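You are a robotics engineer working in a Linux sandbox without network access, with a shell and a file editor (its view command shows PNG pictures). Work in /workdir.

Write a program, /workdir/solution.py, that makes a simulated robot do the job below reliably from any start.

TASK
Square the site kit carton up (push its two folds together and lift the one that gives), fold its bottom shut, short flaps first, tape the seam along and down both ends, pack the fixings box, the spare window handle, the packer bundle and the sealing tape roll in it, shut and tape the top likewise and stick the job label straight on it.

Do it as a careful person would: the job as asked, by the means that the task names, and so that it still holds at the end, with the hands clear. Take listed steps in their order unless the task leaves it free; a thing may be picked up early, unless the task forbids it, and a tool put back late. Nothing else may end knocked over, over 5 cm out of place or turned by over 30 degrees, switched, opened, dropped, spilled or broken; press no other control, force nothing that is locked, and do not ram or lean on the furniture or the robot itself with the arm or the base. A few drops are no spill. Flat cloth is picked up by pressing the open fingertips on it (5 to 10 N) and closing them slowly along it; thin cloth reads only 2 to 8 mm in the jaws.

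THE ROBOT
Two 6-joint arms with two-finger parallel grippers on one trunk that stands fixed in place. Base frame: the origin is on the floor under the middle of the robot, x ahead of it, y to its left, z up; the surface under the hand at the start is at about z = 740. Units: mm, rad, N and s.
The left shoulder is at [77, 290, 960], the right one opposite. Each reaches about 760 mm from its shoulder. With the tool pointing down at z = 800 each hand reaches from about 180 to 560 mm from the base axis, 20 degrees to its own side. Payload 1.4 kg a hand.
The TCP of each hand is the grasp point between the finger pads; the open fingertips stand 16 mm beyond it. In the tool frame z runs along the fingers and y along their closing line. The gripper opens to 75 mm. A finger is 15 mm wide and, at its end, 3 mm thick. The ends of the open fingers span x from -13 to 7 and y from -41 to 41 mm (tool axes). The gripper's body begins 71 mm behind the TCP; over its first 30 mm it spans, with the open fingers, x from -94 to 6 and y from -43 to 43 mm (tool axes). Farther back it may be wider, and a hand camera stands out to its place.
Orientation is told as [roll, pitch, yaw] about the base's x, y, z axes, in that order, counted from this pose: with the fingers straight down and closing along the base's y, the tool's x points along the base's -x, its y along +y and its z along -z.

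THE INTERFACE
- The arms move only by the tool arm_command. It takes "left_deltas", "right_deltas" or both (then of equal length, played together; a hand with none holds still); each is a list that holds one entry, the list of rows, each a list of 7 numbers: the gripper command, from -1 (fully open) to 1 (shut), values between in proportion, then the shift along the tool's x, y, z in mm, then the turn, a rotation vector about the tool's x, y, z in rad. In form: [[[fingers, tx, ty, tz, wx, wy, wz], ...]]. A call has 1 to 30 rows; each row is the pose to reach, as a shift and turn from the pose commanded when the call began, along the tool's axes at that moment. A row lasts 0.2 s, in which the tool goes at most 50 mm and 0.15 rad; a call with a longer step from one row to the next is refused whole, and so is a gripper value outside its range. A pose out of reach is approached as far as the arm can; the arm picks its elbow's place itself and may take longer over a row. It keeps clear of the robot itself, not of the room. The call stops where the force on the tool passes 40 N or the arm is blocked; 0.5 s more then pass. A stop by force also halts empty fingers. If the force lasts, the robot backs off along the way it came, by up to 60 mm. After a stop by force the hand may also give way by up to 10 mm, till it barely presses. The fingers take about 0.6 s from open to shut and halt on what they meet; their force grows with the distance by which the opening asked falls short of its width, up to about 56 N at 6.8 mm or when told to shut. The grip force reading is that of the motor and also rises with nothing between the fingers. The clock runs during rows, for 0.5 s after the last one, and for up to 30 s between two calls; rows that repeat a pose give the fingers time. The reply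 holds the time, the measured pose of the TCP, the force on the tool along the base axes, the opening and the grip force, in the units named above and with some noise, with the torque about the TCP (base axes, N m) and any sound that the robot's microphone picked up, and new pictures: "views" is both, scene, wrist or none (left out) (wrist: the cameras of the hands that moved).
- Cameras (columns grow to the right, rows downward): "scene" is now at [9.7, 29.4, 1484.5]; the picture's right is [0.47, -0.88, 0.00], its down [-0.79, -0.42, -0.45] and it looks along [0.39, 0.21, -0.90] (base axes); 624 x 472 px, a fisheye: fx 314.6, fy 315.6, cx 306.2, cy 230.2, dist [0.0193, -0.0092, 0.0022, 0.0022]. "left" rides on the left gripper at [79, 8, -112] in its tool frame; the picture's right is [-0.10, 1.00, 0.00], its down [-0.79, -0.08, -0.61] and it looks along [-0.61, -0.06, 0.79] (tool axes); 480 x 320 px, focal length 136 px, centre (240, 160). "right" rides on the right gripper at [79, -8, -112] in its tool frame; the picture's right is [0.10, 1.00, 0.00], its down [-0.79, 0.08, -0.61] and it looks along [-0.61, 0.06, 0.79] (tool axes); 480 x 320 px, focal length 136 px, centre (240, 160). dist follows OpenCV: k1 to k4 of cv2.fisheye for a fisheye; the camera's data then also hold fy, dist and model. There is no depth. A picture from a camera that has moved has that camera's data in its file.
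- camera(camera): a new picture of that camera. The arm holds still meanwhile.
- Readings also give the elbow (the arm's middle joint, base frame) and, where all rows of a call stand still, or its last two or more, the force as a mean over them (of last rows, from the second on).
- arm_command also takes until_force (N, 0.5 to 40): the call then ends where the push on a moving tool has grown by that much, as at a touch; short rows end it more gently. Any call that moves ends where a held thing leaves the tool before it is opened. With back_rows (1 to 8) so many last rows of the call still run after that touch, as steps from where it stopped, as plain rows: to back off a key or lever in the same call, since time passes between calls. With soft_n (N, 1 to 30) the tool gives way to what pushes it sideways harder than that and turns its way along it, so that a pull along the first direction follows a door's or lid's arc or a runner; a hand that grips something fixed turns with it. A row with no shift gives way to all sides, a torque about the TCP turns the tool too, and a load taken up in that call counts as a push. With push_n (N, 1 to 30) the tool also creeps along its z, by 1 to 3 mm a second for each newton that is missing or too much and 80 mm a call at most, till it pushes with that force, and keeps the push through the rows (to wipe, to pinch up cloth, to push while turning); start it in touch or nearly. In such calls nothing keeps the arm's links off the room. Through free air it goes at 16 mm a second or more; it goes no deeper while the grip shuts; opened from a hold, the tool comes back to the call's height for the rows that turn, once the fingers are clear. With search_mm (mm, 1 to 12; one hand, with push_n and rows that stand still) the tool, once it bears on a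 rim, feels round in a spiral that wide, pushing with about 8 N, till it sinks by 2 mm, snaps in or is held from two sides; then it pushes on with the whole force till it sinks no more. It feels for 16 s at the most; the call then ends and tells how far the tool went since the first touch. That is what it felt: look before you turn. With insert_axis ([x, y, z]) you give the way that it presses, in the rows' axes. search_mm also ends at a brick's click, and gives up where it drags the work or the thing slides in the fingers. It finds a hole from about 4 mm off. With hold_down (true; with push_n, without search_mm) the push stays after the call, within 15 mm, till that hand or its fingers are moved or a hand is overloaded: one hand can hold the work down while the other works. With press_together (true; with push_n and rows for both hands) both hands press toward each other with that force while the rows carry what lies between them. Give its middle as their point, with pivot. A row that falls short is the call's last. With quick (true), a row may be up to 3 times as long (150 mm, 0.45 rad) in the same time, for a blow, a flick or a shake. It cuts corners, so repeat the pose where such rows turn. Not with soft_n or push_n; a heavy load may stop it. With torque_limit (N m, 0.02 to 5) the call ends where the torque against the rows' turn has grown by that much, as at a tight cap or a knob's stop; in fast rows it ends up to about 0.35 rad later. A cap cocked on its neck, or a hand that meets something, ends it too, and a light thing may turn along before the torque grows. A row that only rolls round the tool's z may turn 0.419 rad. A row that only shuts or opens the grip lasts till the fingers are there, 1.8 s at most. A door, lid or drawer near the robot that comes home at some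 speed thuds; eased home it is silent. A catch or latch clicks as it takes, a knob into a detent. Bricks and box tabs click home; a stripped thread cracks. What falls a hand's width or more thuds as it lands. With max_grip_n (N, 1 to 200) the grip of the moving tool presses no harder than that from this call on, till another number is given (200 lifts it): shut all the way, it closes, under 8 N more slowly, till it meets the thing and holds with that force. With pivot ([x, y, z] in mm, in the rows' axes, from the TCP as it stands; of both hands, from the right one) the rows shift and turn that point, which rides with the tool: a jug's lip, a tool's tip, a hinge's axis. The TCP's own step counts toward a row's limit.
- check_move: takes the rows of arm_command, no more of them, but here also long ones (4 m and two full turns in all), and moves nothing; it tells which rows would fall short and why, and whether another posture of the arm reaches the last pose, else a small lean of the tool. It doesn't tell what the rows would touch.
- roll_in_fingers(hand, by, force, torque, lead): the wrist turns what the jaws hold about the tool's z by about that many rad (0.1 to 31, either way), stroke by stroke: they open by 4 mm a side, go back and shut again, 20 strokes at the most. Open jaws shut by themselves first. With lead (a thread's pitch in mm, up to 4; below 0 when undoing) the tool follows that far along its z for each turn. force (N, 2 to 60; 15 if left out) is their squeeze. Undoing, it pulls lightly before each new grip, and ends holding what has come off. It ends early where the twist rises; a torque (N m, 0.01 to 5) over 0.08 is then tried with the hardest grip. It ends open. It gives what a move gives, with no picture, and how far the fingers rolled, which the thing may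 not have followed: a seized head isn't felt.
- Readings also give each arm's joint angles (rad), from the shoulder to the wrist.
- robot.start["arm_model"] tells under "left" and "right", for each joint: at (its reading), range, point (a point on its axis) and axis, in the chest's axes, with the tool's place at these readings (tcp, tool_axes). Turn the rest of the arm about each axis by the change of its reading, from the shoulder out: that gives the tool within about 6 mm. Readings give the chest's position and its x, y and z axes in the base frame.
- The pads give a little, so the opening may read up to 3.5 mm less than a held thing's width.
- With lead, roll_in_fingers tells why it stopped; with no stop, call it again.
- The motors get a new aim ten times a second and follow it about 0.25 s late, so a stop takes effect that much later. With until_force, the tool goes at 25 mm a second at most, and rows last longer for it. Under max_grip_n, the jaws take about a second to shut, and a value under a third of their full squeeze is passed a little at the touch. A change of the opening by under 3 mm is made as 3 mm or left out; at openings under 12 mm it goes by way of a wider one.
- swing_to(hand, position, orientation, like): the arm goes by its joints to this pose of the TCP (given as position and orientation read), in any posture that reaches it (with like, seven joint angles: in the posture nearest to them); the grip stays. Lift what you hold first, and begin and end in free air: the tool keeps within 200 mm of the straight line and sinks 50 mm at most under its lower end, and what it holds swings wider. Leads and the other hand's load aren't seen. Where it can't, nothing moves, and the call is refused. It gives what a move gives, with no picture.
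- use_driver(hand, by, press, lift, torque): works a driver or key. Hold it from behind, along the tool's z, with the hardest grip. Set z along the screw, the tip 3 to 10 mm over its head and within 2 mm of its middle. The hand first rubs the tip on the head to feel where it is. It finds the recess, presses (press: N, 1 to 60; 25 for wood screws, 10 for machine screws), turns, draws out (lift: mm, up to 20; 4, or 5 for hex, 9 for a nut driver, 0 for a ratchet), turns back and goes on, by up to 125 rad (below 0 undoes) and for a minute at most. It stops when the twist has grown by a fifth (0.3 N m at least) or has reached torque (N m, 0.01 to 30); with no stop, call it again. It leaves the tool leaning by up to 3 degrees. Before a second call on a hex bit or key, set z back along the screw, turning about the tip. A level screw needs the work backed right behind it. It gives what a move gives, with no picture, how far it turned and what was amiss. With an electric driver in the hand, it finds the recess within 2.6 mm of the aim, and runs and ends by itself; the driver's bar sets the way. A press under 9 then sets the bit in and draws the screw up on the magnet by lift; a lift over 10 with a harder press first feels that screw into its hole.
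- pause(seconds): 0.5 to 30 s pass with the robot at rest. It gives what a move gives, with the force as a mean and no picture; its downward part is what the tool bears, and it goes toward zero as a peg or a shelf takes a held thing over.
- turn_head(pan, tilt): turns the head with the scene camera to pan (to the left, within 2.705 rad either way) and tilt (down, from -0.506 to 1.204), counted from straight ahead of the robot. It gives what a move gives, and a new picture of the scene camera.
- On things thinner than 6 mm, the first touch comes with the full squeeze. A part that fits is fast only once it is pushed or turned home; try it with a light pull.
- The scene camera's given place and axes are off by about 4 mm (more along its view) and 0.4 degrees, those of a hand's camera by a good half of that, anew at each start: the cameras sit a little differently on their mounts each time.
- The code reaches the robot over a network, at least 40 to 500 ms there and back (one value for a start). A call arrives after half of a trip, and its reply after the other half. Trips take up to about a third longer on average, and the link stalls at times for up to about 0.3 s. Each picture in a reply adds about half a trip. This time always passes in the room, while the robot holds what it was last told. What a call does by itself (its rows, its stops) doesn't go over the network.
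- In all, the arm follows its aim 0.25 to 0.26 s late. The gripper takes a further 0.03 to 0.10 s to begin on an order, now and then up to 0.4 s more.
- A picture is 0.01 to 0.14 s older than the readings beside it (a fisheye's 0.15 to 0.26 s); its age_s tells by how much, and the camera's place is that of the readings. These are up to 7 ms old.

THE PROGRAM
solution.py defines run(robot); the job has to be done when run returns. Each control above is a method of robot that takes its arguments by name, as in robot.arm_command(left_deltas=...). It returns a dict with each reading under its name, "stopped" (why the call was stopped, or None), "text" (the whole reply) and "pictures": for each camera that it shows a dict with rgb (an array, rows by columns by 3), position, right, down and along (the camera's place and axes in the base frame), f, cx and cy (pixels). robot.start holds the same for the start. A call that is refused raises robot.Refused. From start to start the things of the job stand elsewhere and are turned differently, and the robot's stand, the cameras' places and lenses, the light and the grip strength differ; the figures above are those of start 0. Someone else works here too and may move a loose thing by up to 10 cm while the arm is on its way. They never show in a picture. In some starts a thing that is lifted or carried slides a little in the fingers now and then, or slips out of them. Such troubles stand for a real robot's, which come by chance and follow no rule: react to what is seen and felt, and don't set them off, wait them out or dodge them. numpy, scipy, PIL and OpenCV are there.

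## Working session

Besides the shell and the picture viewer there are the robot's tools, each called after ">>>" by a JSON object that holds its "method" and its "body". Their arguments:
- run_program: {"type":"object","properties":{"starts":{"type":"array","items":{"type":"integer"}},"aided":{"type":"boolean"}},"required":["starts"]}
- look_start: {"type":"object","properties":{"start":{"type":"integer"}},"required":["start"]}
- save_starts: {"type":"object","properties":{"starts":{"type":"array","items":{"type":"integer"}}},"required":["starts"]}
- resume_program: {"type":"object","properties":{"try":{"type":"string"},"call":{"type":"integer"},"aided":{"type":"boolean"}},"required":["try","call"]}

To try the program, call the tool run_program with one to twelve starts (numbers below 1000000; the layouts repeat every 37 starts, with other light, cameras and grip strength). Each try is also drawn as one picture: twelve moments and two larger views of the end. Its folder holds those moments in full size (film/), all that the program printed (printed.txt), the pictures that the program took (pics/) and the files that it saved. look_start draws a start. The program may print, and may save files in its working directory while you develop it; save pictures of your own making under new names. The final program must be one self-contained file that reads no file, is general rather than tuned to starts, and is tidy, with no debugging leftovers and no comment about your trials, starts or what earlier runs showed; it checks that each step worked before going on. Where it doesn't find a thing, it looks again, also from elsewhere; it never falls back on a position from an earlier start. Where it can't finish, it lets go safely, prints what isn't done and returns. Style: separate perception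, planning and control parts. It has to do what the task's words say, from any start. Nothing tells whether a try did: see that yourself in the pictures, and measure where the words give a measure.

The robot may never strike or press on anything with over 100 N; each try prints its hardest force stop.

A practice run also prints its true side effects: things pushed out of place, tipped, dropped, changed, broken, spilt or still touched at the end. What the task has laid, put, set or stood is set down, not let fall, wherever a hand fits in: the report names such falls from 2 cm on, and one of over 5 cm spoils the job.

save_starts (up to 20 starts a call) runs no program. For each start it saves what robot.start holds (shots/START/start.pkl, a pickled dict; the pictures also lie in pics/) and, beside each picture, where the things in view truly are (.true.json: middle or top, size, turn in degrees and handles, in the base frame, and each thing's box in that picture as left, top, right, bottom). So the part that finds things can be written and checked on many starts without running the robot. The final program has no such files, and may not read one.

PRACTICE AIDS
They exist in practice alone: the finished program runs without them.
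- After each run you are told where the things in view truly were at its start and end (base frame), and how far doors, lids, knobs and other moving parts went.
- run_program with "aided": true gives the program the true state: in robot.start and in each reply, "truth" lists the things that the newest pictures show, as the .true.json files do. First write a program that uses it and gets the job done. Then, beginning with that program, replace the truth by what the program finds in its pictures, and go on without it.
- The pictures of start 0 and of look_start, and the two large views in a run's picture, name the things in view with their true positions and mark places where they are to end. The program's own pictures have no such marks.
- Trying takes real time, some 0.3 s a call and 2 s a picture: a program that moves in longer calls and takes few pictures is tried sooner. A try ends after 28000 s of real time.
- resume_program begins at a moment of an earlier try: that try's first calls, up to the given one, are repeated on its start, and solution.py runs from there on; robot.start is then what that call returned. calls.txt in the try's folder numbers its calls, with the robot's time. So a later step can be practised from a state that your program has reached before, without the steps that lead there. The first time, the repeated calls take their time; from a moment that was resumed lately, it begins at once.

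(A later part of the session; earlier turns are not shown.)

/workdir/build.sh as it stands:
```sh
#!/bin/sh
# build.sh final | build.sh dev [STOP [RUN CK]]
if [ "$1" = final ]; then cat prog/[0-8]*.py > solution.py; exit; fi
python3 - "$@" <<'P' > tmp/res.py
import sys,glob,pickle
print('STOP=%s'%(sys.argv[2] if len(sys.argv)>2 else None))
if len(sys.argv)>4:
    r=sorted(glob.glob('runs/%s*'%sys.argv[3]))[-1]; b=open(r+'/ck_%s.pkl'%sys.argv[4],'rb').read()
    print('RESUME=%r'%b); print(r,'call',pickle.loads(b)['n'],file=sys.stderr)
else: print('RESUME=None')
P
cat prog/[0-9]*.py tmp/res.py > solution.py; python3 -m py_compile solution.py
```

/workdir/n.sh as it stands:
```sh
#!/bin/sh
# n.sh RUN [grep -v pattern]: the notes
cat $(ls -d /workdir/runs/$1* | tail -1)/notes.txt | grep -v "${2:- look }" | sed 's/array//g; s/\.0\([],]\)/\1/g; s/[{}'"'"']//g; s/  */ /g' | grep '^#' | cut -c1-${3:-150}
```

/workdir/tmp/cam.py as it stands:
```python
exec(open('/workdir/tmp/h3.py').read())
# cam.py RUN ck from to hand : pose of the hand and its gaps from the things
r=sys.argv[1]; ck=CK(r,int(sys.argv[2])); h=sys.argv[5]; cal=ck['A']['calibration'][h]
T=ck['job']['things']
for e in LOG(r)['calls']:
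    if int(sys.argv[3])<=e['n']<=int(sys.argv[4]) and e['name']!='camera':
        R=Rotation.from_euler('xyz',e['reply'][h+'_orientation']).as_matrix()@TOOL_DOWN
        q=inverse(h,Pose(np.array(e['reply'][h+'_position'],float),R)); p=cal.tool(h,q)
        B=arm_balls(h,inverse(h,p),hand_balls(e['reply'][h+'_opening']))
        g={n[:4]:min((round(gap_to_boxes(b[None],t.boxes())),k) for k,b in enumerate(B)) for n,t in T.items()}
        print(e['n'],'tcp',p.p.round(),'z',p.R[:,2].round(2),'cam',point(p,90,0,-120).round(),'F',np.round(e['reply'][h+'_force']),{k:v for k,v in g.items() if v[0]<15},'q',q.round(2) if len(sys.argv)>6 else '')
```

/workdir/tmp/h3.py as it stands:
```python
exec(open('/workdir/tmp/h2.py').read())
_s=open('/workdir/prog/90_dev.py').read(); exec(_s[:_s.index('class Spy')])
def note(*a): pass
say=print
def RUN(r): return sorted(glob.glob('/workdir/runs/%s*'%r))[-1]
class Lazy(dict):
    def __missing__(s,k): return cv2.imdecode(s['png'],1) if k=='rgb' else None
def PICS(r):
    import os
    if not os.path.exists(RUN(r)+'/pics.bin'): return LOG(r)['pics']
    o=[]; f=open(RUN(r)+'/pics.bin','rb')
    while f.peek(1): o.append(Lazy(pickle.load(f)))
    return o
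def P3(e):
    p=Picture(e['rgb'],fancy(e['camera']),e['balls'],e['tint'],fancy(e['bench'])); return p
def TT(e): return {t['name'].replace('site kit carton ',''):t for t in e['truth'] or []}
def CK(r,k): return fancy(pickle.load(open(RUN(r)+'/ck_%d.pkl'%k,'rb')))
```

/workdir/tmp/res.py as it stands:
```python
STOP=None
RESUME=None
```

View /workdir/tmp/m.png

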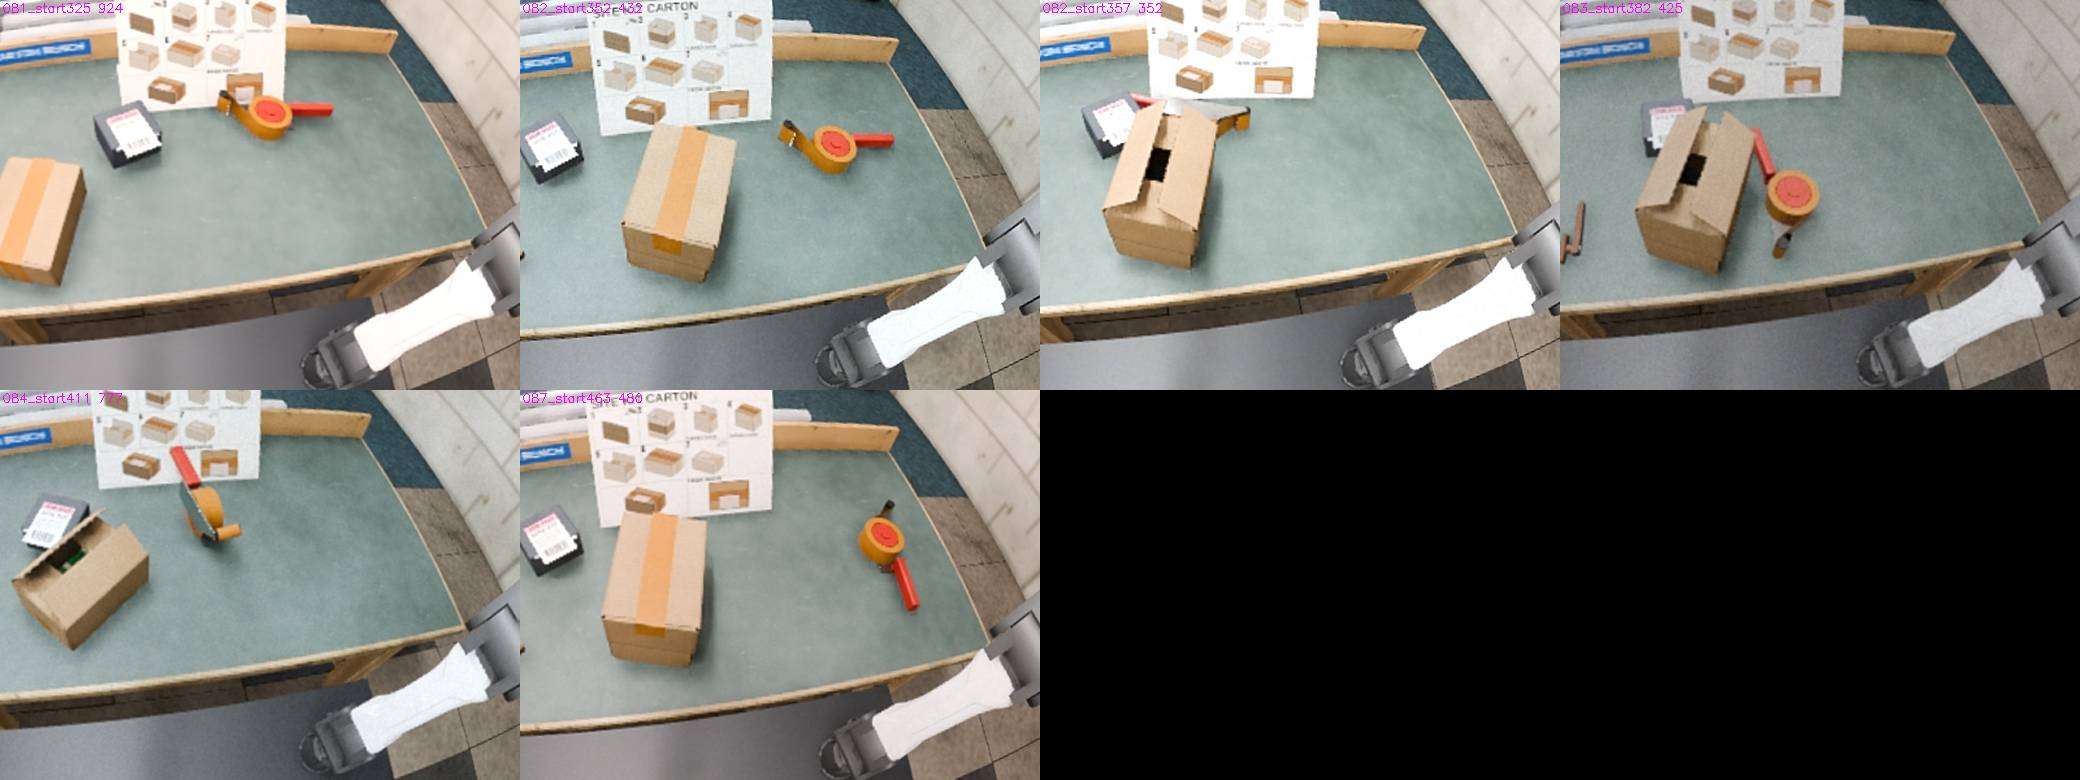

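```bash
cd /workdir
./build.sh dev
```

```text
(no output)
```

>>> {"method": "run_program", "body": {"starts": [445,452,481,483,484,487,488,490,491,492,494,503]}}

```text
start 445: the program ran to its end; ended at 2303 s after 958 calls; force stops 0; side effects: none; picture: runs/088_start445/film.png
truly, at the start (base frame, mm): fixings box middle [315.0, 66.0, 756.0], turned 29.0 degrees; site kit carton inside top [439.0, -61.0, 818.0], turned -103.0 degrees; spare window handle middle [502.0, 311.0, 749.0], turned 83.0 degrees; packer bundle middle [262.0, 224.0, 752.0], turned 74.0 degrees; sealing tape roll middle [438.0, 157.0, 750.0], turned 148.0 degrees; job label middle [602.0, 171.0, 815.0], turned -109.0 degrees; site kit carton front bottom flap middle [396.0, -51.0, 742.0], turned to 0.0 degrees (shut 90.0, open 0.0); site kit carton back bottom flap middle [362.0, -196.0, 751.0], turned to 0.0 degrees (shut 90.0, open 0.0); site kit carton left bottom flap middle [408.0, -17.0, 748.0], turned to 0.0 degrees (shut 90.0, open 0.0); site kit carton back wall middle [446.0, -216.0, 751.0], turned to 178.0 degrees (shut 90.0, open 0.0); site kit carton left wall middle [488.0, -36.0, 748.0], turned to 2.0 degrees (shut 90.0, open 0.0); site kit carton left top flap middle [569.0, -55.0, 748.0], turned to 0.0 degrees (shut 90.0, open 0.0); site kit carton back top flap middle [530.0, -236.0, 751.0], turned to 0.0 degrees (shut 90.0, open 0.0)
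truly, at the end (base frame, mm): site kit carton middle [400.0, -108.0, 790.0], turned 156.0 degrees; sealing tape roll middle [422.0, -52.0, 789.0], turned 62.0 degrees; job label middle [447.0, -12.0, 840.0], turned -116.0 degrees
truly, parts that move: site kit carton front bottom flap turns from 90 (shut) to 0 (open) degrees: 0 at the start, -1.3 to 90.3 on the way, 90 at the end; site kit carton back bottom flap turns from 90 (shut) to 0 (open) degrees: 0 at the start, -7.5 to 89.9 on the way, 89.8 at the end; site kit carton left bottom flap turns from 90 (shut) to 0 (open) degrees: 0 at the start, 0 to 147.1 on the way, 89.7 at the end; site kit carton back wall turns from 90 (shut) to 0 (open) degrees: 178 at the start, 45 to 178 on the way, 90.3 at the end; site kit carton left wall turns from 90 (shut) to 0 (open) degrees: 2 at the start, 2 to 135 on the way, 89.7 at the end; site kit carton left top flap turns from 90 (shut) to 0 (open) degrees: 0 at the start, -1.9 to 141.8 on the way, 90 at the end; site kit carton back top flap turns from 90 (shut) to 0 (open) degrees: 0 at the start, 0 to 89.8 on the way, 89.8 at the end; site kit carton front top flap turns from 90 (shut) to 0 (open) degrees: 0 at the start, -0.7 to 90.3 on the way, 90 at the end
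#958 ended after 18 put the tape gun back

start 452: the program ran to its end; ended at 2329 s after 954 calls; force stops 0; side effects: site gun is still touched; site gun does not stay where it was left; picture: runs/088_start452/film.png
truly, at the start (base frame, mm): site kit carton middle [397.0, -279.0, 742.0], turned -66.0 degrees; fixings box middle [409.0, -76.0, 756.0], turned -4.0 degrees; site kit carton inside top [359.0, -296.0, 818.0], turned -66.0 degrees; spare window handle middle [449.0, 60.0, 749.0], turned 95.0 degrees; packer bundle middle [594.0, 82.0, 752.0], turned -109.0 degrees; sealing tape roll middle [363.0, 79.0, 750.0], turned -78.0 degrees; job label middle [550.0, -71.0, 815.0], turned -103.0 degrees; site kit carton front bottom flap middle [318.0, -314.0, 742.0], turned to 0.0 degrees (shut 90.0, open 0.0); site kit carton left bottom flap middle [308.0, -280.0, 748.0], turned to 0.0 degrees (shut 90.0, open 0.0); site kit carton back bottom flap middle [379.0, -451.0, 751.0], turned to 0.0 degrees (shut 90.0, open 0.0); site kit carton left wall middle [383.0, -247.0, 748.0], turned to 2.0 degrees (shut 90.0, open 0.0); site kit carton back wall middle [458.0, -416.0, 751.0], turned to 178.0 degrees (shut 90.0, open 0.0); site kit carton left top flap middle [459.0, -214.0, 748.0], turned to 0.0 degrees (shut 90.0, open 0.0); site kit carton front top flap middle [477.0, -244.0, 742.0], turned to 0.0 degrees (shut 90.0, open 0.0); site kit carton back top flap middle [537.0, -382.0, 751.0], turned to 0.0 degrees (shut 90.0, open 0.0); label feeder middle [575.0, -76.0, 777.0], turned -103.0 degrees
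truly, at the end (base frame, mm): site kit carton middle [395.0, 45.0, 790.0], turned 162.0 degrees; site kit carton inside top [419.0, 118.0, 748.0], turned 162.0 degrees; sealing tape roll middle [422.0, 96.0, 789.0], turned -92.0 degrees; job label middle [550.0, -71.0, 815.0], turned -103.0 degrees; red tape gun middle [537.0, 30.0, 1167.0], turned -2.0 degrees; site kit carton left top flap middle [488.0, 96.0, 834.0], turned to 89.9 degrees (shut 90.0, open 0.0); site kit carton front top flap middle [407.0, 81.0, 838.0], turned to 90.2 degrees (shut 90.0, open 0.0); site kit carton back top flap middle [430.0, 155.0, 838.0], turned to 89.9 degrees (shut 90.0, open 0.0); site kit carton right top flap middle [348.0, 141.0, 834.0], turned to 89.9 degrees (shut 90.0, open 0.0); site kit carton back wall middle [441.0, 192.0, 790.0], turned to 90.5 degrees (shut 90.0, open 0.0); label feeder middle [575.0, -76.0, 777.0], turned -103.0 degrees
truly, parts that move: site kit carton front bottom flap turns from 90 (shut) to 0 (open) degrees: 0 at the start, 0 to 90.3 on the way, 90 at the end; site kit carton left bottom flap turns from 90 (shut) to 0 (open) degrees: 0 at the start, 0 to 146.2 on the way, 89.7 at the end; site kit carton back bottom flap turns from 90 (shut) to 0 (open) degrees: 0 at the start, -11 to 90.3 on the way, 90 at the end; site kit carton left wall turns from 90 (shut) to 0 (open) degrees: 2 at the start, 2 to 135 on the way, 88 at the end; site kit carton back wall turns from 90 (shut) to 0 (open) degrees: 178 at the start, 45 to 178 on the way, 90.5 at the end; site kit carton left top flap turns from 90 (shut) to 0 (open) degrees: 0 at the start, -2.2 to 139.1 on the way, 89.9 at the end; site kit carton front top flap turns from 90 (shut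) to 0 (open) degrees: 0 at the start, -1.8 to 90.3 on the way, 90.2 at the end; site kit carton back top flap turns from 90 (shut) to 0 (open) degrees: 0 at the start, -0.8 to 89.9 on the way, 89.9 at the end
#799 TROUBLE stopped in row 10 (right hand): the arm was blocked; the commanded pose is now the measured one
#952 TROUBLE stopped in row 30 (right hand): the arm was blocked; the commanded pose is now the measured one
#953 TROUBLE stopped in row 9 (right hand): the arm was blocked; the commanded pose is now the measured one
#954 TROUBLE stopped in row 9 (right hand): the arm was blocked; the commanded pose is now the measured one
#954 FAILED in 14 tape the top Trouble('stopped in row 9 (right hand): the arm was blocked; the commanded pose is now the measured one')
  File "solution.py", line 3068, in attempt

start 481: the program ran to its end; ended at 1986 s after 911 calls; force stops 0; side effects: none; picture: runs/088_start481/film.png
truly, at the start (base frame, mm): fixings box middle [465.0, 310.0, 756.0], turned -94.0 degrees; site kit carton inside top [445.0, -188.0, 818.0], turned -76.0 degrees; spare window handle middle [479.0, 86.0, 749.0], turned -72.0 degrees; packer bundle middle [347.0, 34.0, 752.0], turned -8.0 degrees; sealing tape roll middle [350.0, 180.0, 750.0], turned 130.0 degrees; job label middle [600.0, 109.0, 815.0], turned -117.0 degrees; site kit carton left bottom flap middle [397.0, -163.0, 748.0], turned to 0.0 degrees (shut 90.0, open 0.0); site kit carton front bottom flap middle [402.0, -198.0, 742.0], turned to 0.0 degrees (shut 90.0, open 0.0); site kit carton left wall middle [477.0, -143.0, 748.0], turned to 2.0 degrees (shut 90.0, open 0.0); site kit carton back bottom flap middle [439.0, -344.0, 751.0], turned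 to 0.0 degrees (shut 90.0, open 0.0); site kit carton left top flap middle [557.0, -123.0, 748.0], turned to 0.0 degrees (shut 90.0, open 0.0); site kit carton back wall middle [522.0, -323.0, 751.0], turned to 178.0 degrees (shut 90.0, open 0.0); site kit carton back top flap middle [606.0, -301.0, 751.0], turned to 0.0 degrees (shut 90.0, open 0.0); label feeder middle [623.0, 97.0, 777.0], turned -117.0 degrees
truly, at the end (base frame, mm): site kit carton middle [414.0, -117.0, 790.0], turned 162.0 degrees; fixings box middle [428.0, -69.0, 763.0], turned -15.0 degrees; sealing tape roll middle [437.0, -60.0, 789.0], turned 117.0 degrees; job label middle [453.0, -16.0, 840.0], turned -112.0 degrees
truly, parts that move: site kit carton left bottom flap turns from 90 (shut) to 0 (open) degrees: 0 at the start, 0 to 148.5 on the way, 89.7 at the end; site kit carton front bottom flap turns from 90 (shut) to 0 (open) degrees: 0 at the start, -1.5 to 90.3 on the way, 90 at the end; site kit carton left wall turns from 90 (shut) to 0 (open) degrees: 2 at the start, 2 to 135 on the way, 87.5 at the end; site kit carton back bottom flap turns from 90 (shut) to 0 (open) degrees: 0 at the start, -8.7 to 90 on the way, 90 at the end; site kit carton left top flap turns from 90 (shut) to 0 (open) degrees: 0 at the start, -3 to 135.1 on the way, 89.8 at the end; site kit carton back wall turns from 90 (shut) to 0 (open) degrees: 178 at the start, 45 to 178 on the way, 90 at the end; site kit carton back top flap turns from 90 (shut) to 0 (open) degrees: 0 at the start, -0.2 to 90 on the way, 90 at the end; site kit carton front top flap turns from 90 (shut) to 0 (open) degrees: 0 at the start, -0.4 to 90.4 on the way, 90.1 at the end
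#911 ended after 18 put the tape gun back

start 483: the program ran to its end; ended at 2435 s after 994 calls; force stops 0; side effects: none; picture: runs/088_start483/film.png
truly, at the start (base frame, mm): fixings box middle [452.0, -3.0, 756.0], turned 96.0 degrees; site kit carton inside top [446.0, -278.0, 818.0], turned -106.0 degrees; spare window handle middle [436.0, 196.0, 749.0], turned -125.0 degrees; packer bundle middle [585.0, -119.0, 752.0], turned -153.0 degrees; sealing tape roll middle [341.0, -33.0, 750.0], turned -51.0 degrees; job label middle [633.0, 48.0, 815.0], turned -55.0 degrees; site kit carton front bottom flap middle [404.0, -266.0, 742.0], turned to 0.0 degrees (shut 90.0, open 0.0); site kit carton back bottom flap middle [362.0, -410.0, 751.0], turned to 0.0 degrees (shut 90.0, open 0.0); site kit carton left bottom flap middle [418.0, -233.0, 748.0], turned to 0.0 degrees (shut 90.0, open 0.0); site kit carton back wall middle [445.0, -434.0, 751.0], turned to 178.0 degrees (shut 90.0, open 0.0); site kit carton left wall middle [497.0, -256.0, 748.0], turned to 2.0 degrees (shut 90.0, open 0.0); site kit carton left top flap middle [576.0, -279.0, 748.0], turned to 0.0 degrees (shut 90.0, open 0.0); site kit carton back top flap middle [528.0, -458.0, 751.0], turned to 0.0 degrees (shut 90.0, open 0.0); red tape gun middle [433.0, -625.0, 769.0], turned 9.0 degrees
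truly, at the end (base frame, mm): sealing tape roll middle [394.0, -159.0, 789.0], turned -73.0 degrees; job label middle [380.0, -169.0, 840.0], turned -117.0 degrees; red tape gun middle [430.0, -622.0, 769.0], turned 9.0 degrees
truly, parts that move: site kit carton front bottom flap turns from 90 (shut) to 0 (open) degrees: 0 at the start, -1.3 to 90.3 on the way, 90 at the end; site kit carton back bottom flap turns from 90 (shut) to 0 (open) degrees: 0 at the start, -8.9 to 90.1 on the way, 90 at the end; site kit carton left bottom flap turns from 90 (shut) to 0 (open) degrees: 0 at the start, 0 to 148.8 on the way, 89.7 at the end; site kit carton back wall turns from 90 (shut) to 0 (open) degrees: 178 at the start, 45 to 178 on the way, 90.4 at the end; site kit carton left wall turns from 90 (shut) to 0 (open) degrees: 2 at the start, 2 to 135 on the way, 87.5 at the end; site kit carton left top flap turns from 90 (shut) to 0 (open) degrees: 0 at the start, -1.3 to 143.1 on the way, 89.8 at the end; site kit carton back top flap turns from 90 (shut) to 0 (open) degrees: 0 at the start, -0.4 to 89.7 on the way, 89.6 at the end; site kit carton front top flap turns from 90 (shut) to 0 (open) degrees: 0 at the start, -0.8 to 90.3 on the way, 90.1 at the end
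#994 ended after 18 put the tape gun back

start 484: the program ran to its end; ended at 2416 s after 894 calls; force stops 0; side effects: none; picture: runs/088_start484/film.png
truly, at the start (base frame, mm): fixings box middle [391.0, 160.0, 756.0], turned 27.0 degrees; site kit carton inside top [413.0, -33.0, 818.0], turned -91.0 degrees; spare window handle middle [500.0, 365.0, 749.0], turned 68.0 degrees; packer bundle middle [597.0, 163.0, 752.0], turned 154.0 degrees; sealing tape roll middle [398.0, 319.0, 750.0], turned -102.0 degrees; job label middle [707.0, 186.0, 815.0], turned -100.0 degrees; site kit carton front bottom flap middle [369.0, -33.0, 742.0], turned to 0.0 degrees (shut 90.0, open 0.0); site kit carton left bottom flap middle [373.0, 2.0, 748.0], turned to 0.0 degrees (shut 90.0, open 0.0); site kit carton back bottom flap middle [367.0, -183.0, 751.0], turned to 0.0 degrees (shut 90.0, open 0.0); site kit carton left wall middle [456.0, 1.0, 748.0], turned to 2.0 degrees (shut 90.0, open 0.0); site kit carton back wall middle [453.0, -184.0, 751.0], turned to 178.0 degrees (shut 90.0, open 0.0); site kit carton left top flap middle [538.0, 0.0, 748.0], turned to 0.0 degrees (shut 90.0, open 0.0); site kit carton back top flap middle [540.0, -185.0, 751.0], turned to 0.0 degrees (shut 90.0, open 0.0)
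truly, at the end (base frame, mm): site kit carton middle [413.0, -116.0, 790.0], turned 163.0 degrees; sealing tape roll middle [434.0, -65.0, 789.0], turned -121.0 degrees; job label middle [443.0, -12.0, 840.0], turned -106.0 degrees
truly, parts that move: site kit carton front bottom flap turns from 90 (shut) to 0 (open) degrees: 0 at the start, -0.6 to 90.3 on the way, 90 at the end; site kit carton left bottom flap turns from 90 (shut) to 0 (open) degrees: 0 at the start, 0 to 148 on the way, 89.7 at the end; site kit carton back bottom flap turns from 90 (shut) to 0 (open) degrees: 0 at the start, -7.1 to 90 on the way, 90 at the end; site kit carton left wall turns from 90 (shut) to 0 (open) degrees: 2 at the start, 2 to 135 on the way, 88.8 at the end; site kit carton back wall turns from 90 (shut) to 0 (open) degrees: 178 at the start, 45 to 178 on the way, 90.5 at the end; site kit carton left top flap turns from 90 (shut) to 0 (open) degrees: 0 at the start, -1 to 141.5 on the way, 86.9 at the end; site kit carton back top flap turns from 90 (shut) to 0 (open) degrees: 0 at the start, -0.9 to 89.8 on the way, 89.8 at the end; site kit carton front top flap turns from 90 (shut) to 0 (open) degrees: 0 at the start, -0.1 to 90.3 on the way, 90 at the end
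#488 TROUBLE the packer bundle is not in the jaws
#894 ended after 18 put the tape gun back

start 487: the program ran to its end; ended at 2374 s after 990 calls; force stops 0; side effects: none; picture: runs/088_start487/film.png
truly, at the start (base frame, mm): fixings box middle [438.0, 247.0, 756.0], turned -5.0 degrees; site kit carton inside top [514.0, -187.0, 818.0], turned -104.0 degrees; spare window handle middle [557.0, 12.0, 749.0], turned 23.0 degrees; packer bundle middle [428.0, 18.0, 752.0], turned -71.0 degrees; sealing tape roll middle [490.0, 125.0, 750.0], turned 110.0 degrees; job label middle [594.0, 171.0, 815.0], turned -68.0 degrees; site kit carton front bottom flap middle [471.0, -176.0, 742.0], turned to 0.0 degrees (shut 90.0, open 0.0); site kit carton left bottom flap middle [483.0, -143.0, 748.0], turned to 0.0 degrees (shut 90.0, open 0.0); site kit carton back bottom flap middle [435.0, -321.0, 751.0], turned to 0.0 degrees (shut 90.0, open 0.0); site kit carton left wall middle [563.0, -163.0, 748.0], turned to 2.0 degrees (shut 90.0, open 0.0); site kit carton back wall middle [518.0, -342.0, 751.0], turned to 178.0 degrees (shut 90.0, open 0.0)
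truly, at the end (base frame, mm): sealing tape roll middle [429.0, -104.0, 789.0], turned -132.0 degrees; job label middle [415.0, -112.0, 840.0], turned -94.0 degrees
truly, parts that move: site kit carton front bottom flap turns from 90 (shut) to 0 (open) degrees: 0 at the start, -0.9 to 90.3 on the way, 90 at the end; site kit carton left bottom flap turns from 90 (shut) to 0 (open) degrees: 0 at the start, 0 to 143.5 on the way, 89.7 at the end; site kit carton back bottom flap turns from 90 (shut) to 0 (open) degrees: 0 at the start, -7.6 to 90.1 on the way, 90 at the end; site kit carton left wall turns from 90 (shut) to 0 (open) degrees: 2 at the start, 2 to 135 on the way, 88.1 at the end; site kit carton back wall turns from 90 (shut) to 0 (open) degrees: 178 at the start, 45 to 178 on the way, 90.6 at the end; site kit carton left top flap turns from 90 (shut) to 0 (open) degrees: 0 at the start, -1.9 to 144.2 on the way, 87.5 at the end; site kit carton front top flap turns from 90 (shut) to 0 (open) degrees: 0 at the start, -1.1 to 90.3 on the way, 90.1 at the end; site kit carton back top flap turns from 90 (shut) to 0 (open) degrees: 0 at the start, -0.3 to 90.1 on the way, 90 at the end
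#990 ended after 18 put the tape gun back

start 488: the program ran to its end; ended at 183 s after 78 calls; force stops 0; side effects: site fixings is still touched; picture: runs/088_start488/film.png
truly, at the start (base frame, mm): fixings box middle [514.0, 23.0, 756.0], turned 47.0 degrees; site kit carton inside top [460.0, -277.0, 818.0], turned 26.0 degrees; spare window handle middle [380.0, 291.0, 749.0], turned -179.0 degrees; packer bundle middle [509.0, 171.0, 752.0], turned -42.0 degrees; sealing tape roll middle [374.0, 71.0, 750.0], turned -166.0 degrees; job label middle [657.0, 30.0, 815.0], turned -87.0 degrees; site kit carton left top flap middle [374.0, -180.0, 748.0], turned to 0.0 degrees (shut 90.0, open 0.0); site kit carton left wall middle [410.0, -255.0, 748.0], turned to 2.0 degrees (shut 90.0, open 0.0); site kit carton front top flap middle [404.0, -162.0, 742.0], turned to 0.0 degrees (shut 90.0, open 0.0); site kit carton left bottom flap middle [446.0, -329.0, 748.0], turned to 0.0 degrees (shut 90.0, open 0.0); site kit carton front bottom flap middle [480.0, -317.0, 742.0], turned to 0.0 degrees (shut 90.0, open 0.0); site kit carton back top flap middle [539.0, -96.0, 751.0], turned to 0.0 degrees (shut 90.0, open 0.0); site kit carton back wall middle [576.0, -173.0, 751.0], turned to 178.0 degrees (shut 90.0, open 0.0); site kit carton back bottom flap middle [614.0, -251.0, 751.0], turned to 0.0 degrees (shut 90.0, open 0.0); site kit carton right top flap middle [572.0, -84.0, 744.0], turned to -0.0 degrees (shut 90.0, open 0.0)
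truly, at the end (base frame, mm): site kit carton middle [442.0, -239.0, 742.0], turned 26.0 degrees; fixings box middle [515.0, 24.0, 756.0], turned 47.0 degrees; site kit carton inside top [460.0, -277.0, 818.0], turned 26.0 degrees; spare window handle middle [380.0, 291.0, 749.0], turned -179.0 degrees; packer bundle middle [509.0, 171.0, 752.0], turned -42.0 degrees; sealing tape roll middle [374.0, 71.0, 750.0], turned -166.0 degrees; job label middle [657.0, 30.0, 815.0], turned -87.0 degrees; site kit carton back top flap middle [539.0, -96.0, 751.0], turned to 0.0 degrees (shut 90.0, open 0.0); label feeder middle [683.0, 31.0, 777.0], turned -87.0 degrees; site kit carton front top flap middle [404.0, -162.0, 742.0], turned to 0.0 degrees (shut 90.0, open 0.0); site kit carton back wall middle [576.0, -173.0, 751.0], turned to 178.0 degrees (shut 90.0, open 0.0); site kit carton left top flap middle [374.0, -180.0, 748.0], turned to 0.0 degrees (shut 90.0, open 0.0); site kit carton left wall middle [410.0, -255.0, 748.0], turned to 2.0 degrees (shut 90.0, open 0.0); site kit carton back bottom flap middle [614.0, -251.0, 751.0], turned to 0.0 degrees (shut 90.0, open 0.0); site kit carton front bottom flap middle [480.0, -317.0, 742.0], turned to 0.0 degrees (shut 90.0, open 0.0); site kit carton left bottom flap middle [446.0, -329.0, 748.0], turned to 0.0 degrees (shut 90.0, open 0.0)
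truly, parts that move: site kit carton left top flap turns from 90 (shut) to 0 (open) degrees: 0 at the start, 0 to 0 on the way, 0 at the end; site kit carton left wall turns from 90 (shut) to 0 (open) degrees: 2 at the start, 2 to 2 on the way, 2 at the end; site kit carton front top flap turns from 90 (shut) to 0 (open) degrees: 0 at the start, 0 to 0 on the way, 0 at the end; site kit carton left bottom flap turns from 90 (shut) to 0 (open) degrees: 0 at the start, 0 to 0 on the way, 0 at the end; site kit carton front bottom flap turns from 90 (shut) to 0 (open) degrees: 0 at the start, 0 to 0 on the way, 0 at the end; site kit carton back top flap turns from 90 (shut) to 0 (open) degrees: 0 at the start, 0 to 0 on the way, 0 at the end; site kit carton back wall turns from 90 (shut) to 0 (open) degrees: 178 at the start, 178 to 178 on the way, 178 at the end; site kit carton back bottom flap turns from 90 (shut) to 0 (open) degrees: 0 at the start, 0 to 0 on the way, 0 at the end
#39 TROUBLE the fingers land on the fixings box
#52 TROUBLE the fingers land on the fixings box
#65 TROUBLE the fingers land on the fixings box
#78 TROUBLE the fingers land on the fixings box
#78 FAILED in 1 make room Trouble('the fingers land on the fixings box')
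  File "solution.py", line 3068, in attempt

start 490: the program ran to its end; ended at 2122 s after 962 calls; force stops 0; side effects: none; picture: runs/088_start490/film.png
truly, at the start (base frame, mm): fixings box middle [407.0, 90.0, 756.0], turned -100.0 degrees; site kit carton inside top [507.0, -156.0, 818.0], turned -129.0 degrees; spare window handle middle [600.0, -23.0, 749.0], turned 0.0 degrees; packer bundle middle [315.0, 175.0, 752.0], turned 73.0 degrees; sealing tape roll middle [403.0, 255.0, 750.0], turned -78.0 degrees; job label middle [556.0, 96.0, 815.0], turned -97.0 degrees; site kit carton back bottom flap middle [379.0, -245.0, 751.0], turned to 0.0 degrees (shut 90.0, open 0.0); site kit carton back wall middle [446.0, -299.0, 751.0], turned to 178.0 degrees (shut 90.0, open 0.0); site kit carton front bottom flap middle [473.0, -128.0, 742.0], turned to 0.0 degrees (shut 90.0, open 0.0); site kit carton left bottom flap middle [498.0, -103.0, 748.0], turned to 0.0 degrees (shut 90.0, open 0.0); site kit carton left wall middle [562.0, -155.0, 748.0], turned to 2.0 degrees (shut 90.0, open 0.0); site kit carton back top flap middle [513.0, -353.0, 751.0], turned to 0.0 degrees (shut 90.0, open 0.0); label feeder middle [581.0, 93.0, 777.0], turned -97.0 degrees; site kit carton left top flap middle [626.0, -207.0, 748.0], turned to 0.0 degrees (shut 90.0, open 0.0)
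truly, at the end (base frame, mm): site kit carton middle [424.0, -155.0, 790.0], turned 157.0 degrees; sealing tape roll middle [448.0, -104.0, 789.0], turned -99.0 degrees; job label middle [465.0, -54.0, 840.0], turned -114.0 degrees
truly, parts that move: site kit carton back bottom flap turns from 90 (shut) to 0 (open) degrees: 0 at the start, -7.9 to 90.2 on the way, 90 at the end; site kit carton back wall turns from 90 (shut) to 0 (open) degrees: 178 at the start, 45 to 178 on the way, 90.5 at the end; site kit carton front bottom flap turns from 90 (shut) to 0 (open) degrees: 0 at the start, -0.3 to 90.3 on the way, 90 at the end; site kit carton left bottom flap turns from 90 (shut) to 0 (open) degrees: 0 at the start, 0 to 149.2 on the way, 89.7 at the end; site kit carton left wall turns from 90 (shut) to 0 (open) degrees: 2 at the start, 2 to 135 on the way, 87.5 at the end; site kit carton back top flap turns from 90 (shut) to 0 (open) degrees: 0 at the start, -1.3 to 90.2 on the way, 90.2 at the end; site kit carton left top flap turns from 90 (shut) to 0 (open) degrees: 0 at the start, 0 to 144.2 on the way, 87.5 at the end; site kit carton right bottom flap turns from 90 (shut) to 0 (open) degrees: -0 at the start, -0 to 147.4 on the way, 89.8 at the end
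#88 TROUBLE the packer bundle is not in the jaws
#962 ended after 18 put the tape gun back

start 491: the program ran to its end; ended at 2077 s after 955 calls; force stops 0; side effects: none; picture: runs/088_start491/film.png
truly, at the start (base frame, mm): site kit carton middle [488.0, -149.0, 742.0], turned -85.0 degrees; fixings box middle [413.0, 76.0, 756.0], turned 142.0 degrees; site kit carton inside top [446.0, -152.0, 818.0], turned -85.0 degrees; spare window handle middle [538.0, 229.0, 749.0], turned -115.0 degrees; packer bundle middle [565.0, 47.0, 752.0], turned -173.0 degrees; sealing tape roll middle [409.0, 235.0, 750.0], turned 126.0 degrees; job label middle [698.0, 167.0, 815.0], turned -103.0 degrees; site kit carton left bottom flap middle [403.0, -121.0, 748.0], turned to 0.0 degrees (shut 90.0, open 0.0); site kit carton front bottom flap middle [402.0, -156.0, 742.0], turned to 0.0 degrees (shut 90.0, open 0.0); site kit carton back bottom flap middle [416.0, -306.0, 751.0], turned to 0.0 degrees (shut 90.0, open 0.0); site kit carton left wall middle [485.0, -114.0, 748.0], turned to 2.0 degrees (shut 90.0, open 0.0); site kit carton back wall middle [502.0, -298.0, 751.0], turned to 178.0 degrees (shut 90.0, open 0.0); site kit carton left top flap middle [567.0, -106.0, 748.0], turned to 0.0 degrees (shut 90.0, open 0.0); site kit carton back top flap middle [588.0, -290.0, 751.0], turned to 0.0 degrees (shut 90.0, open 0.0)
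truly, at the end (base frame, mm): site kit carton middle [404.0, -107.0, 790.0], turned 165.0 degrees; fixings box middle [411.0, -54.0, 763.0], turned 166.0 degrees; sealing tape roll middle [427.0, -52.0, 789.0], turned 112.0 degrees; job label middle [430.0, -3.0, 841.0], turned -105.0 degrees
truly, parts that move: site kit carton left bottom flap turns from 90 (shut) to 0 (open) degrees: 0 at the start, 0 to 152 on the way, 89.7 at the end; site kit carton front bottom flap turns from 90 (shut) to 0 (open) degrees: 0 at the start, -0.7 to 90.4 on the way, 90.1 at the end; site kit carton back bottom flap turns from 90 (shut) to 0 (open) degrees: 0 at the start, -7.7 to 90.1 on the way, 90 at the end; site kit carton left wall turns from 90 (shut) to 0 (open) degrees: 2 at the start, 2 to 135 on the way, 88.5 at the end; site kit carton back wall turns from 90 (shut) to 0 (open) degrees: 178 at the start, 45 to 178 on the way, 90.4 at the end; site kit carton left top flap turns from 90 (shut) to 0 (open) degrees: 0 at the start, -0.7 to 144.2 on the way, 89.8 at the end; site kit carton back top flap turns from 90 (shut) to 0 (open) degrees: 0 at the start, -1 to 89.2 on the way, 88.7 at the end; site kit carton front top flap turns from 90 (shut) to 0 (open) degrees: 0 at the start, -0.3 to 90.3 on the way, 90.1 at the end
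#564 TROUBLE the packer bundle has been moved
#955 ended after 18 put the tape gun back

start 492: the program ran to its end; ended at 1687 s after 691 calls; force stops 0; side effects: none; picture: runs/088_start492/film.png
truly, at the start (base frame, mm): site kit carton middle [516.0, -266.0, 742.0], turned -66.0 degrees; fixings box middle [587.0, -21.0, 756.0], turned -55.0 degrees; site kit carton inside top [478.0, -283.0, 818.0], turned -66.0 degrees; spare window handle middle [540.0, 174.0, 749.0], turned 96.0 degrees; packer bundle middle [417.0, -29.0, 752.0], turned 63.0 degrees; sealing tape roll middle [417.0, 115.0, 750.0], turned -149.0 degrees; job label middle [729.0, 16.0, 815.0], turned -62.0 degrees; site kit carton left bottom flap middle [426.0, -268.0, 748.0], turned to 0.0 degrees (shut 90.0, open 0.0); site kit carton front bottom flap middle [437.0, -301.0, 742.0], turned to 0.0 degrees (shut 90.0, open 0.0); site kit carton left wall middle [501.0, -234.0, 748.0], turned to 2.0 degrees (shut 90.0, open 0.0); site kit carton back bottom flap middle [499.0, -438.0, 751.0], turned to 0.0 degrees (shut 90.0, open 0.0); site kit carton left top flap middle [576.0, -199.0, 748.0], turned to 0.0 degrees (shut 90.0, open 0.0); site kit carton front top flap middle [595.0, -230.0, 742.0], turned to 0.0 degrees (shut 90.0, open 0.0); site kit carton back wall middle [578.0, -402.0, 751.0], turned to 178.0 degrees (shut 90.0, open 0.0); site kit carton back top flap middle [657.0, -366.0, 751.0], turned to 0.0 degrees (shut 90.0, open 0.0)
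truly, at the end (base frame, mm): site kit carton middle [405.0, -73.0, 790.0], turned 160.0 degrees; fixings box middle [409.0, -29.0, 763.0], turned -20.0 degrees; site kit carton inside top [431.0, -1.0, 748.0], turned 160.0 degrees; spare window handle middle [413.0, 31.0, 756.0], turned -18.0 degrees; packer bundle middle [479.0, 24.0, 759.0], turned -20.0 degrees; job label middle [729.0, 16.0, 815.0], turned -62.0 degrees; red tape gun middle [429.0, -627.0, 769.0], turned 31.0 degrees
truly, parts that move: site kit carton left bottom flap turns from 90 (shut) to 0 (open) degrees: 0 at the start, 0 to 143.2 on the way, 89.7 at the end; site kit carton front bottom flap turns from 90 (shut) to 0 (open) degrees: 0 at the start, 0 to 90.3 on the way, 90.1 at the end; site kit carton left wall turns from 90 (shut) to 0 (open) degrees: 2 at the start, 2 to 135 on the way, 88 at the end; site kit carton back bottom flap turns from 90 (shut) to 0 (open) degrees: 0 at the start, -8.6 to 90.3 on the way, 90 at the end; site kit carton left top flap turns from 90 (shut) to 0 (open) degrees: 0 at the start, -11.5 to 0.3 on the way, -0.5 at the end; site kit carton front top flap turns from 90 (shut) to 0 (open) degrees: 0 at the start, 0 to 4.5 on the way, 1.1 at the end; site kit carton back wall turns from 90 (shut) to 0 (open) degrees: 178 at the start, 45 to 178 on the way, 92 at the end; site kit carton back top flap turns from 90 (shut) to 0 (open) degrees: 0 at the start, -0.2 to 2.8 on the way, 0.5 at the end
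#667 TROUBLE the sealing tape roll is not seen
#675 TROUBLE the sealing tape roll is not seen
#683 TROUBLE the sealing tape roll is not seen
#691 TROUBLE the sealing tape roll is not seen
#691 FAILED in 11 pack the sealing tape roll Trouble('the sealing tape roll is not seen')
  File "solution.py", line 3068, in attempt

start 494: the program ran to its end; ended at 2106 s after 949 calls; force stops 0; side effects: none; picture: runs/088_start494/film.png
truly, at the start (base frame, mm): site kit carton middle [474.0, -98.0, 742.0], turned -60.0 degrees; fixings box middle [555.0, 131.0, 756.0], turned -177.0 degrees; site kit carton inside top [438.0, -119.0, 818.0], turned -60.0 degrees; spare window handle middle [620.0, 258.0, 749.0], turned -99.0 degrees; packer bundle middle [521.0, 229.0, 752.0], turned -25.0 degrees; sealing tape roll middle [451.0, 398.0, 750.0], turned 102.0 degrees; job label middle [727.0, 244.0, 815.0], turned -87.0 degrees; site kit carton left bottom flap middle [385.0, -109.0, 748.0], turned to 0.0 degrees (shut 90.0, open 0.0); site kit carton front bottom flap middle [400.0, -141.0, 742.0], turned to 0.0 degrees (shut 90.0, open 0.0); site kit carton left wall middle [457.0, -68.0, 748.0], turned to 2.0 degrees (shut 90.0, open 0.0); site kit carton left top flap middle [528.0, -26.0, 748.0], turned to 0.0 degrees (shut 90.0, open 0.0); site kit carton back bottom flap middle [475.0, -271.0, 751.0], turned to 0.0 degrees (shut 90.0, open 0.0); site kit carton front top flap middle [549.0, -55.0, 742.0], turned to 0.0 degrees (shut 90.0, open 0.0); site kit carton back wall middle [550.0, -228.0, 751.0], turned to 178.0 degrees (shut 90.0, open 0.0); site kit carton back top flap middle [624.0, -184.0, 751.0], turned to 0.0 degrees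 (shut 90.0, open 0.0)
truly, at the end (base frame, mm): site kit carton middle [424.0, -106.0, 790.0], turned 159.0 degrees; sealing tape roll middle [447.0, -53.0, 789.0], turned 84.0 degrees; job label middle [459.0, -6.0, 840.0], turned -111.0 degrees
truly, parts that move: site kit carton left bottom flap turns from 90 (shut) to 0 (open) degrees: 0 at the start, 0 to 143.2 on the way, 89.7 at the end; site kit carton front bottom flap turns from 90 (shut) to 0 (open) degrees: 0 at the start, -0.2 to 90.3 on the way, 90 at the end; site kit carton left wall turns from 90 (shut) to 0 (open) degrees: 2 at the start, 2 to 135 on the way, 87.7 at the end; site kit carton left top flap turns from 90 (shut) to 0 (open) degrees: 0 at the start, -0.8 to 142.5 on the way, 86.9 at the end; site kit carton back bottom flap turns from 90 (shut) to 0 (open) degrees: 0 at the start, -7.2 to 90.1 on the way, 90 at the end; site kit carton front top flap turns from 90 (shut) to 0 (open) degrees: 0 at the start, -1.6 to 90.3 on the way, 90.1 at the end; site kit carton back wall turns from 90 (shut) to 0 (open) degrees: 178 at the start, 45 to 178 on the way, 90.5 at the end; site kit carton back top flap turns from 90 (shut) to 0 (open) degrees: 0 at the start, -1.6 to 90.1 on the way, 90.1 at the end
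#949 ended after 18 put the tape gun back

start 503: the program ran to its end; ended at 2403 s after 1024 calls; force stops 0; side effects: site packers on the floor; site packers was dropped, not set down; picture: runs/088_start503/film.png
truly, at the start (base frame, mm): site kit carton middle [444.0, -271.0, 742.0], turned -71.0 degrees; fixings box middle [371.0, -84.0, 756.0], turned 175.0 degrees; site kit carton inside top [404.0, -285.0, 818.0], turned -71.0 degrees; spare window handle middle [510.0, 2.0, 749.0], turned 169.0 degrees; packer bundle middle [537.0, 137.0, 752.0], turned 41.0 degrees; sealing tape roll middle [367.0, 29.0, 750.0], turned -143.0 degrees; job label middle [673.0, -56.0, 815.0], turned -81.0 degrees; site kit carton left bottom flap middle [354.0, -265.0, 748.0], turned to 0.0 degrees (shut 90.0, open 0.0); site kit carton front bottom flap middle [362.0, -300.0, 742.0], turned to 0.0 degrees (shut 90.0, open 0.0); site kit carton left wall middle [432.0, -238.0, 748.0], turned to 2.0 degrees (shut 90.0, open 0.0); site kit carton left top flap middle [510.0, -211.0, 748.0], turned to 0.0 degrees (shut 90.0, open 0.0); site kit carton front top flap middle [525.0, -243.0, 742.0], turned to 0.0 degrees (shut 90.0, open 0.0); site kit carton back bottom flap middle [411.0, -441.0, 751.0], turned to 0.0 degrees (shut 90.0, open 0.0); site kit carton back wall middle [493.0, -413.0, 751.0], turned to 178.0 degrees (shut 90.0, open 0.0); site kit carton back top flap middle [575.0, -385.0, 751.0], turned to 0.0 degrees (shut 90.0, open 0.0)
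truly, at the end (base frame, mm): site kit carton middle [444.0, -101.0, 790.0], turned 175.0 degrees; sealing tape roll middle [454.0, -44.0, 789.0], turned -146.0 degrees; job label middle [458.0, 14.0, 840.0], turned -95.0 degrees
truly, parts that move: site kit carton left bottom flap turns from 90 (shut) to 0 (open) degrees: 0 at the start, 0 to 148 on the way, 89.7 at the end; site kit carton front bottom flap turns from 90 (shut) to 0 (open) degrees: 0 at the start, -1.9 to 90.3 on the way, 90 at the end; site kit carton left wall turns from 90 (shut) to 0 (open) degrees: 2 at the start, 2 to 135 on the way, 87.5 at the end; site kit carton left top flap turns from 90 (shut) to 0 (open) degrees: 0 at the start, -1.7 to 156 on the way, 94.8 at the end; site kit carton front top flap turns from 90 (shut) to 0 (open) degrees: 0 at the start, -0.5 to 90.4 on the way, 90 at the end; site kit carton back bottom flap turns from 90 (shut) to 0 (open) degrees: 0 at the start, -9 to 90.1 on the way, 90 at the end; site kit carton back wall turns from 90 (shut) to 0 (open) degrees: 178 at the start, 45 to 178 on the way, 90.5 at the end; site kit carton back top flap turns from 90 (shut) to 0 (open) degrees: 0 at the start, -0.6 to 90.1 on the way, 90.1 at the end
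#1024 ended after 18 put the tape gun back
```

```bash
cd /workdir
./n.sh 088_start488 'find' 200 | awk -F'[# ]' '$2>=28 && $2<=66' | cut -c1-260; python3 tmp/cam.py 088_start488 0 31 42 left q | cut -c1-220; python3 tmp/cam.py 088_start488 0 31 42 right | cut -c1-200
```

```text
#29 cal right 0.89 1258 [ 16. -27.2 26.2 -24.5 33.4 -5.7] [-3.1 6.4 -1.3]
#30 look [(leaf, [851, -260, 0]), (cart, [437, -233, 26]), (tape, [573, -620, -9]), (labe, [654, 35, 2]), (fixi, [512, 29, 47]), (wind, [380, 302, -181]), (pack, [506, 178, -42]), (seal, [370, 78, -0]
#34 confirm fixings box left [ 2.6 -2.8 -1.1] 0.57 81
#39 TROUBLE the fingers land on the fixings box
#44 look [(leaf, [851, -260, 0]), (cart, [437, -233, 26]), (tape, [573, -620, -9]), (labe, [654, 35, 3]), (fixi, [512, 30, 47]), (wind, [380, 302, -181]), (pack, [506, 178, -41]), (seal, [369, 78, -0]
#47 confirm fixings box left [ 2.2 -2.4 0. ] 0.62 79
#52 TROUBLE the fingers land on the fixings box
#57 look [(leaf, [851, -260, 0]), (cart, [437, -234, 26]), (tape, [573, -620, -9]), (labe, [654, 35, 3]), (fixi, [513, 30, 47]), (wind, [379, 302, -181]), (pack, [507, 178, -42]), (seal, [369, 78, -0]
#60 confirm fixings box left [ 3.7 -3.3 -1.6] 0.70 80
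#65 TROUBLE the fingers land on the fixings box
31 tcp [ 132.  581. 1007.] z [ 0.1  0.  -1. ] cam [ 103.  491. 1124.] F [-0. -0. -0.] {} q [-1.3  0.2  1.5  1.4  1.6 -0. ]
32 tcp [530. 265. 889.] z [ 0. -0. -1.] cam [ 515.  356. 1007.] F [-6.  1. -2.] {} q [ 0.2  1.   0.8  1.4  1.6 -1.2]
33 tcp [482.  30. 804.] z [-0.1  0.1 -1. ] cam [552.  90. 922.] F [-4.  3. -0.] {'fixi': (13, 0)} q [ 0.7  1.3  0.5  1.5  1.6 -1.6]
35 tcp [481.  31. 794.] z [-0.1  0.1 -1. ] cam [553.  88. 912.] F [-1.  1.  2.] {'fixi': (2, 0)} q [ 0.7  1.3  0.4  1.5  1.6 -1.6]
36 tcp [480.  32. 793.] z [-0.1  0.1 -1. ] cam [552.  87. 912.] F [-2.  2. 10.] {'fixi': (1, 0)} q [ 0.7  1.3  0.5  1.5  1.6 -1.6]
37 tcp [480.  31. 793.] z [-0.1  0.1 -1. ] cam [552.  86. 912.] F [ 0. -1. 11.] {'fixi': (1, 0)} q [ 0.7  1.4  0.4  1.5  1.6 -1.6]
38 tcp [480.  31. 793.] z [-0.1  0.1 -1. ] cam [553.  84. 913.] F [ 1. -1. 15.] {'fixi': (0, 0)} q [ 0.7  1.4  0.3  1.6  1.6 -1.6]
39 tcp [481.  31. 791.] z [-0.1  0.1 -1. ] cam [553.  83. 912.] F [-3.  1. 18.] {'fixi': (-1, 0)} q [ 0.7  1.4  0.4  1.5  1.6 -1.6]
40 tcp [481.  32. 794.] z [-0.1  0.1 -1. ] cam [552.  83. 916.] F [-2.  0.  5.] {'fixi': (1, 0)} q [ 0.7  1.4  0.4  1.5  1.7 -1.6]
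41 tcp [479.  32. 796.] z [-0.1  0.1 -1. ] cam [549.  81. 919.] F [-1.  1.  2.] {'fixi': (3, 0)} q [ 0.7  1.3  0.5  1.5  1.7 -1.6]
42 tcp [278. 565. 974.] z [-0. -0. -1.] cam [ 199.  533. 1097.] F [ 0. -0. -0.] {} q [-0.8  0.5  1.3  1.4  1.6 -0.4]
31 tcp [ 125. -562. 1008.] z [-0. -0. -1.] cam [ 103. -471. 1125.] F [-0.  1. -1.] {} q 
32 tcp [ 125. -562. 1008.] z [-0. -0. -1.] cam [ 103. -471. 1125.] F [ 0.  2. -0.] {} q 
33 tcp [ 125. -562. 1008.] z [-0. -0. -1.] cam [ 104. -471. 1125.] F [-1.  2. -1.] {} q 
35 tcp [ 125. -562. 1008.] z [-0. -0. -1.] cam [ 104. -471. 1125.] F [-1.  2. -0.] {} q 
36 tcp [ 125. -562. 1008.] z [-0. -0. -1.] cam [ 104. -471. 1125.] F [ 0.  1. -0.] {} q 
37 tcp [ 125. -562. 1008.] z [-0. -0. -1.] cam [ 104. -471. 1125.] F [-1.  1.  0.] {} q 
38 tcp [ 126. -562. 1009.] z [-0. -0. -1.] cam [ 104. -471. 1126.] F [ 0.  1. -0.] {} q 
39 tcp [ 126. -562. 1009.] z [-0. -0. -1.] cam [ 104. -471. 1126.] F [-1.  2. -1.] {} q 
40 tcp [ 125. -563. 1009.] z [-0.  -0.1 -1. ] cam [ 103. -471. 1126.] F [ 0. -2.  2.] {} q 
41 tcp [ 125. -563. 1009.] z [-0.  -0.1 -1. ] cam [ 103. -471. 1126.] F [ 0. -2.  2.] {} q 
42 tcp [ 125. -563. 1009.] z [-0. -0. -1.] cam [ 103. -471. 1126.] F [ 1. -0.  1.] {} q 
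```

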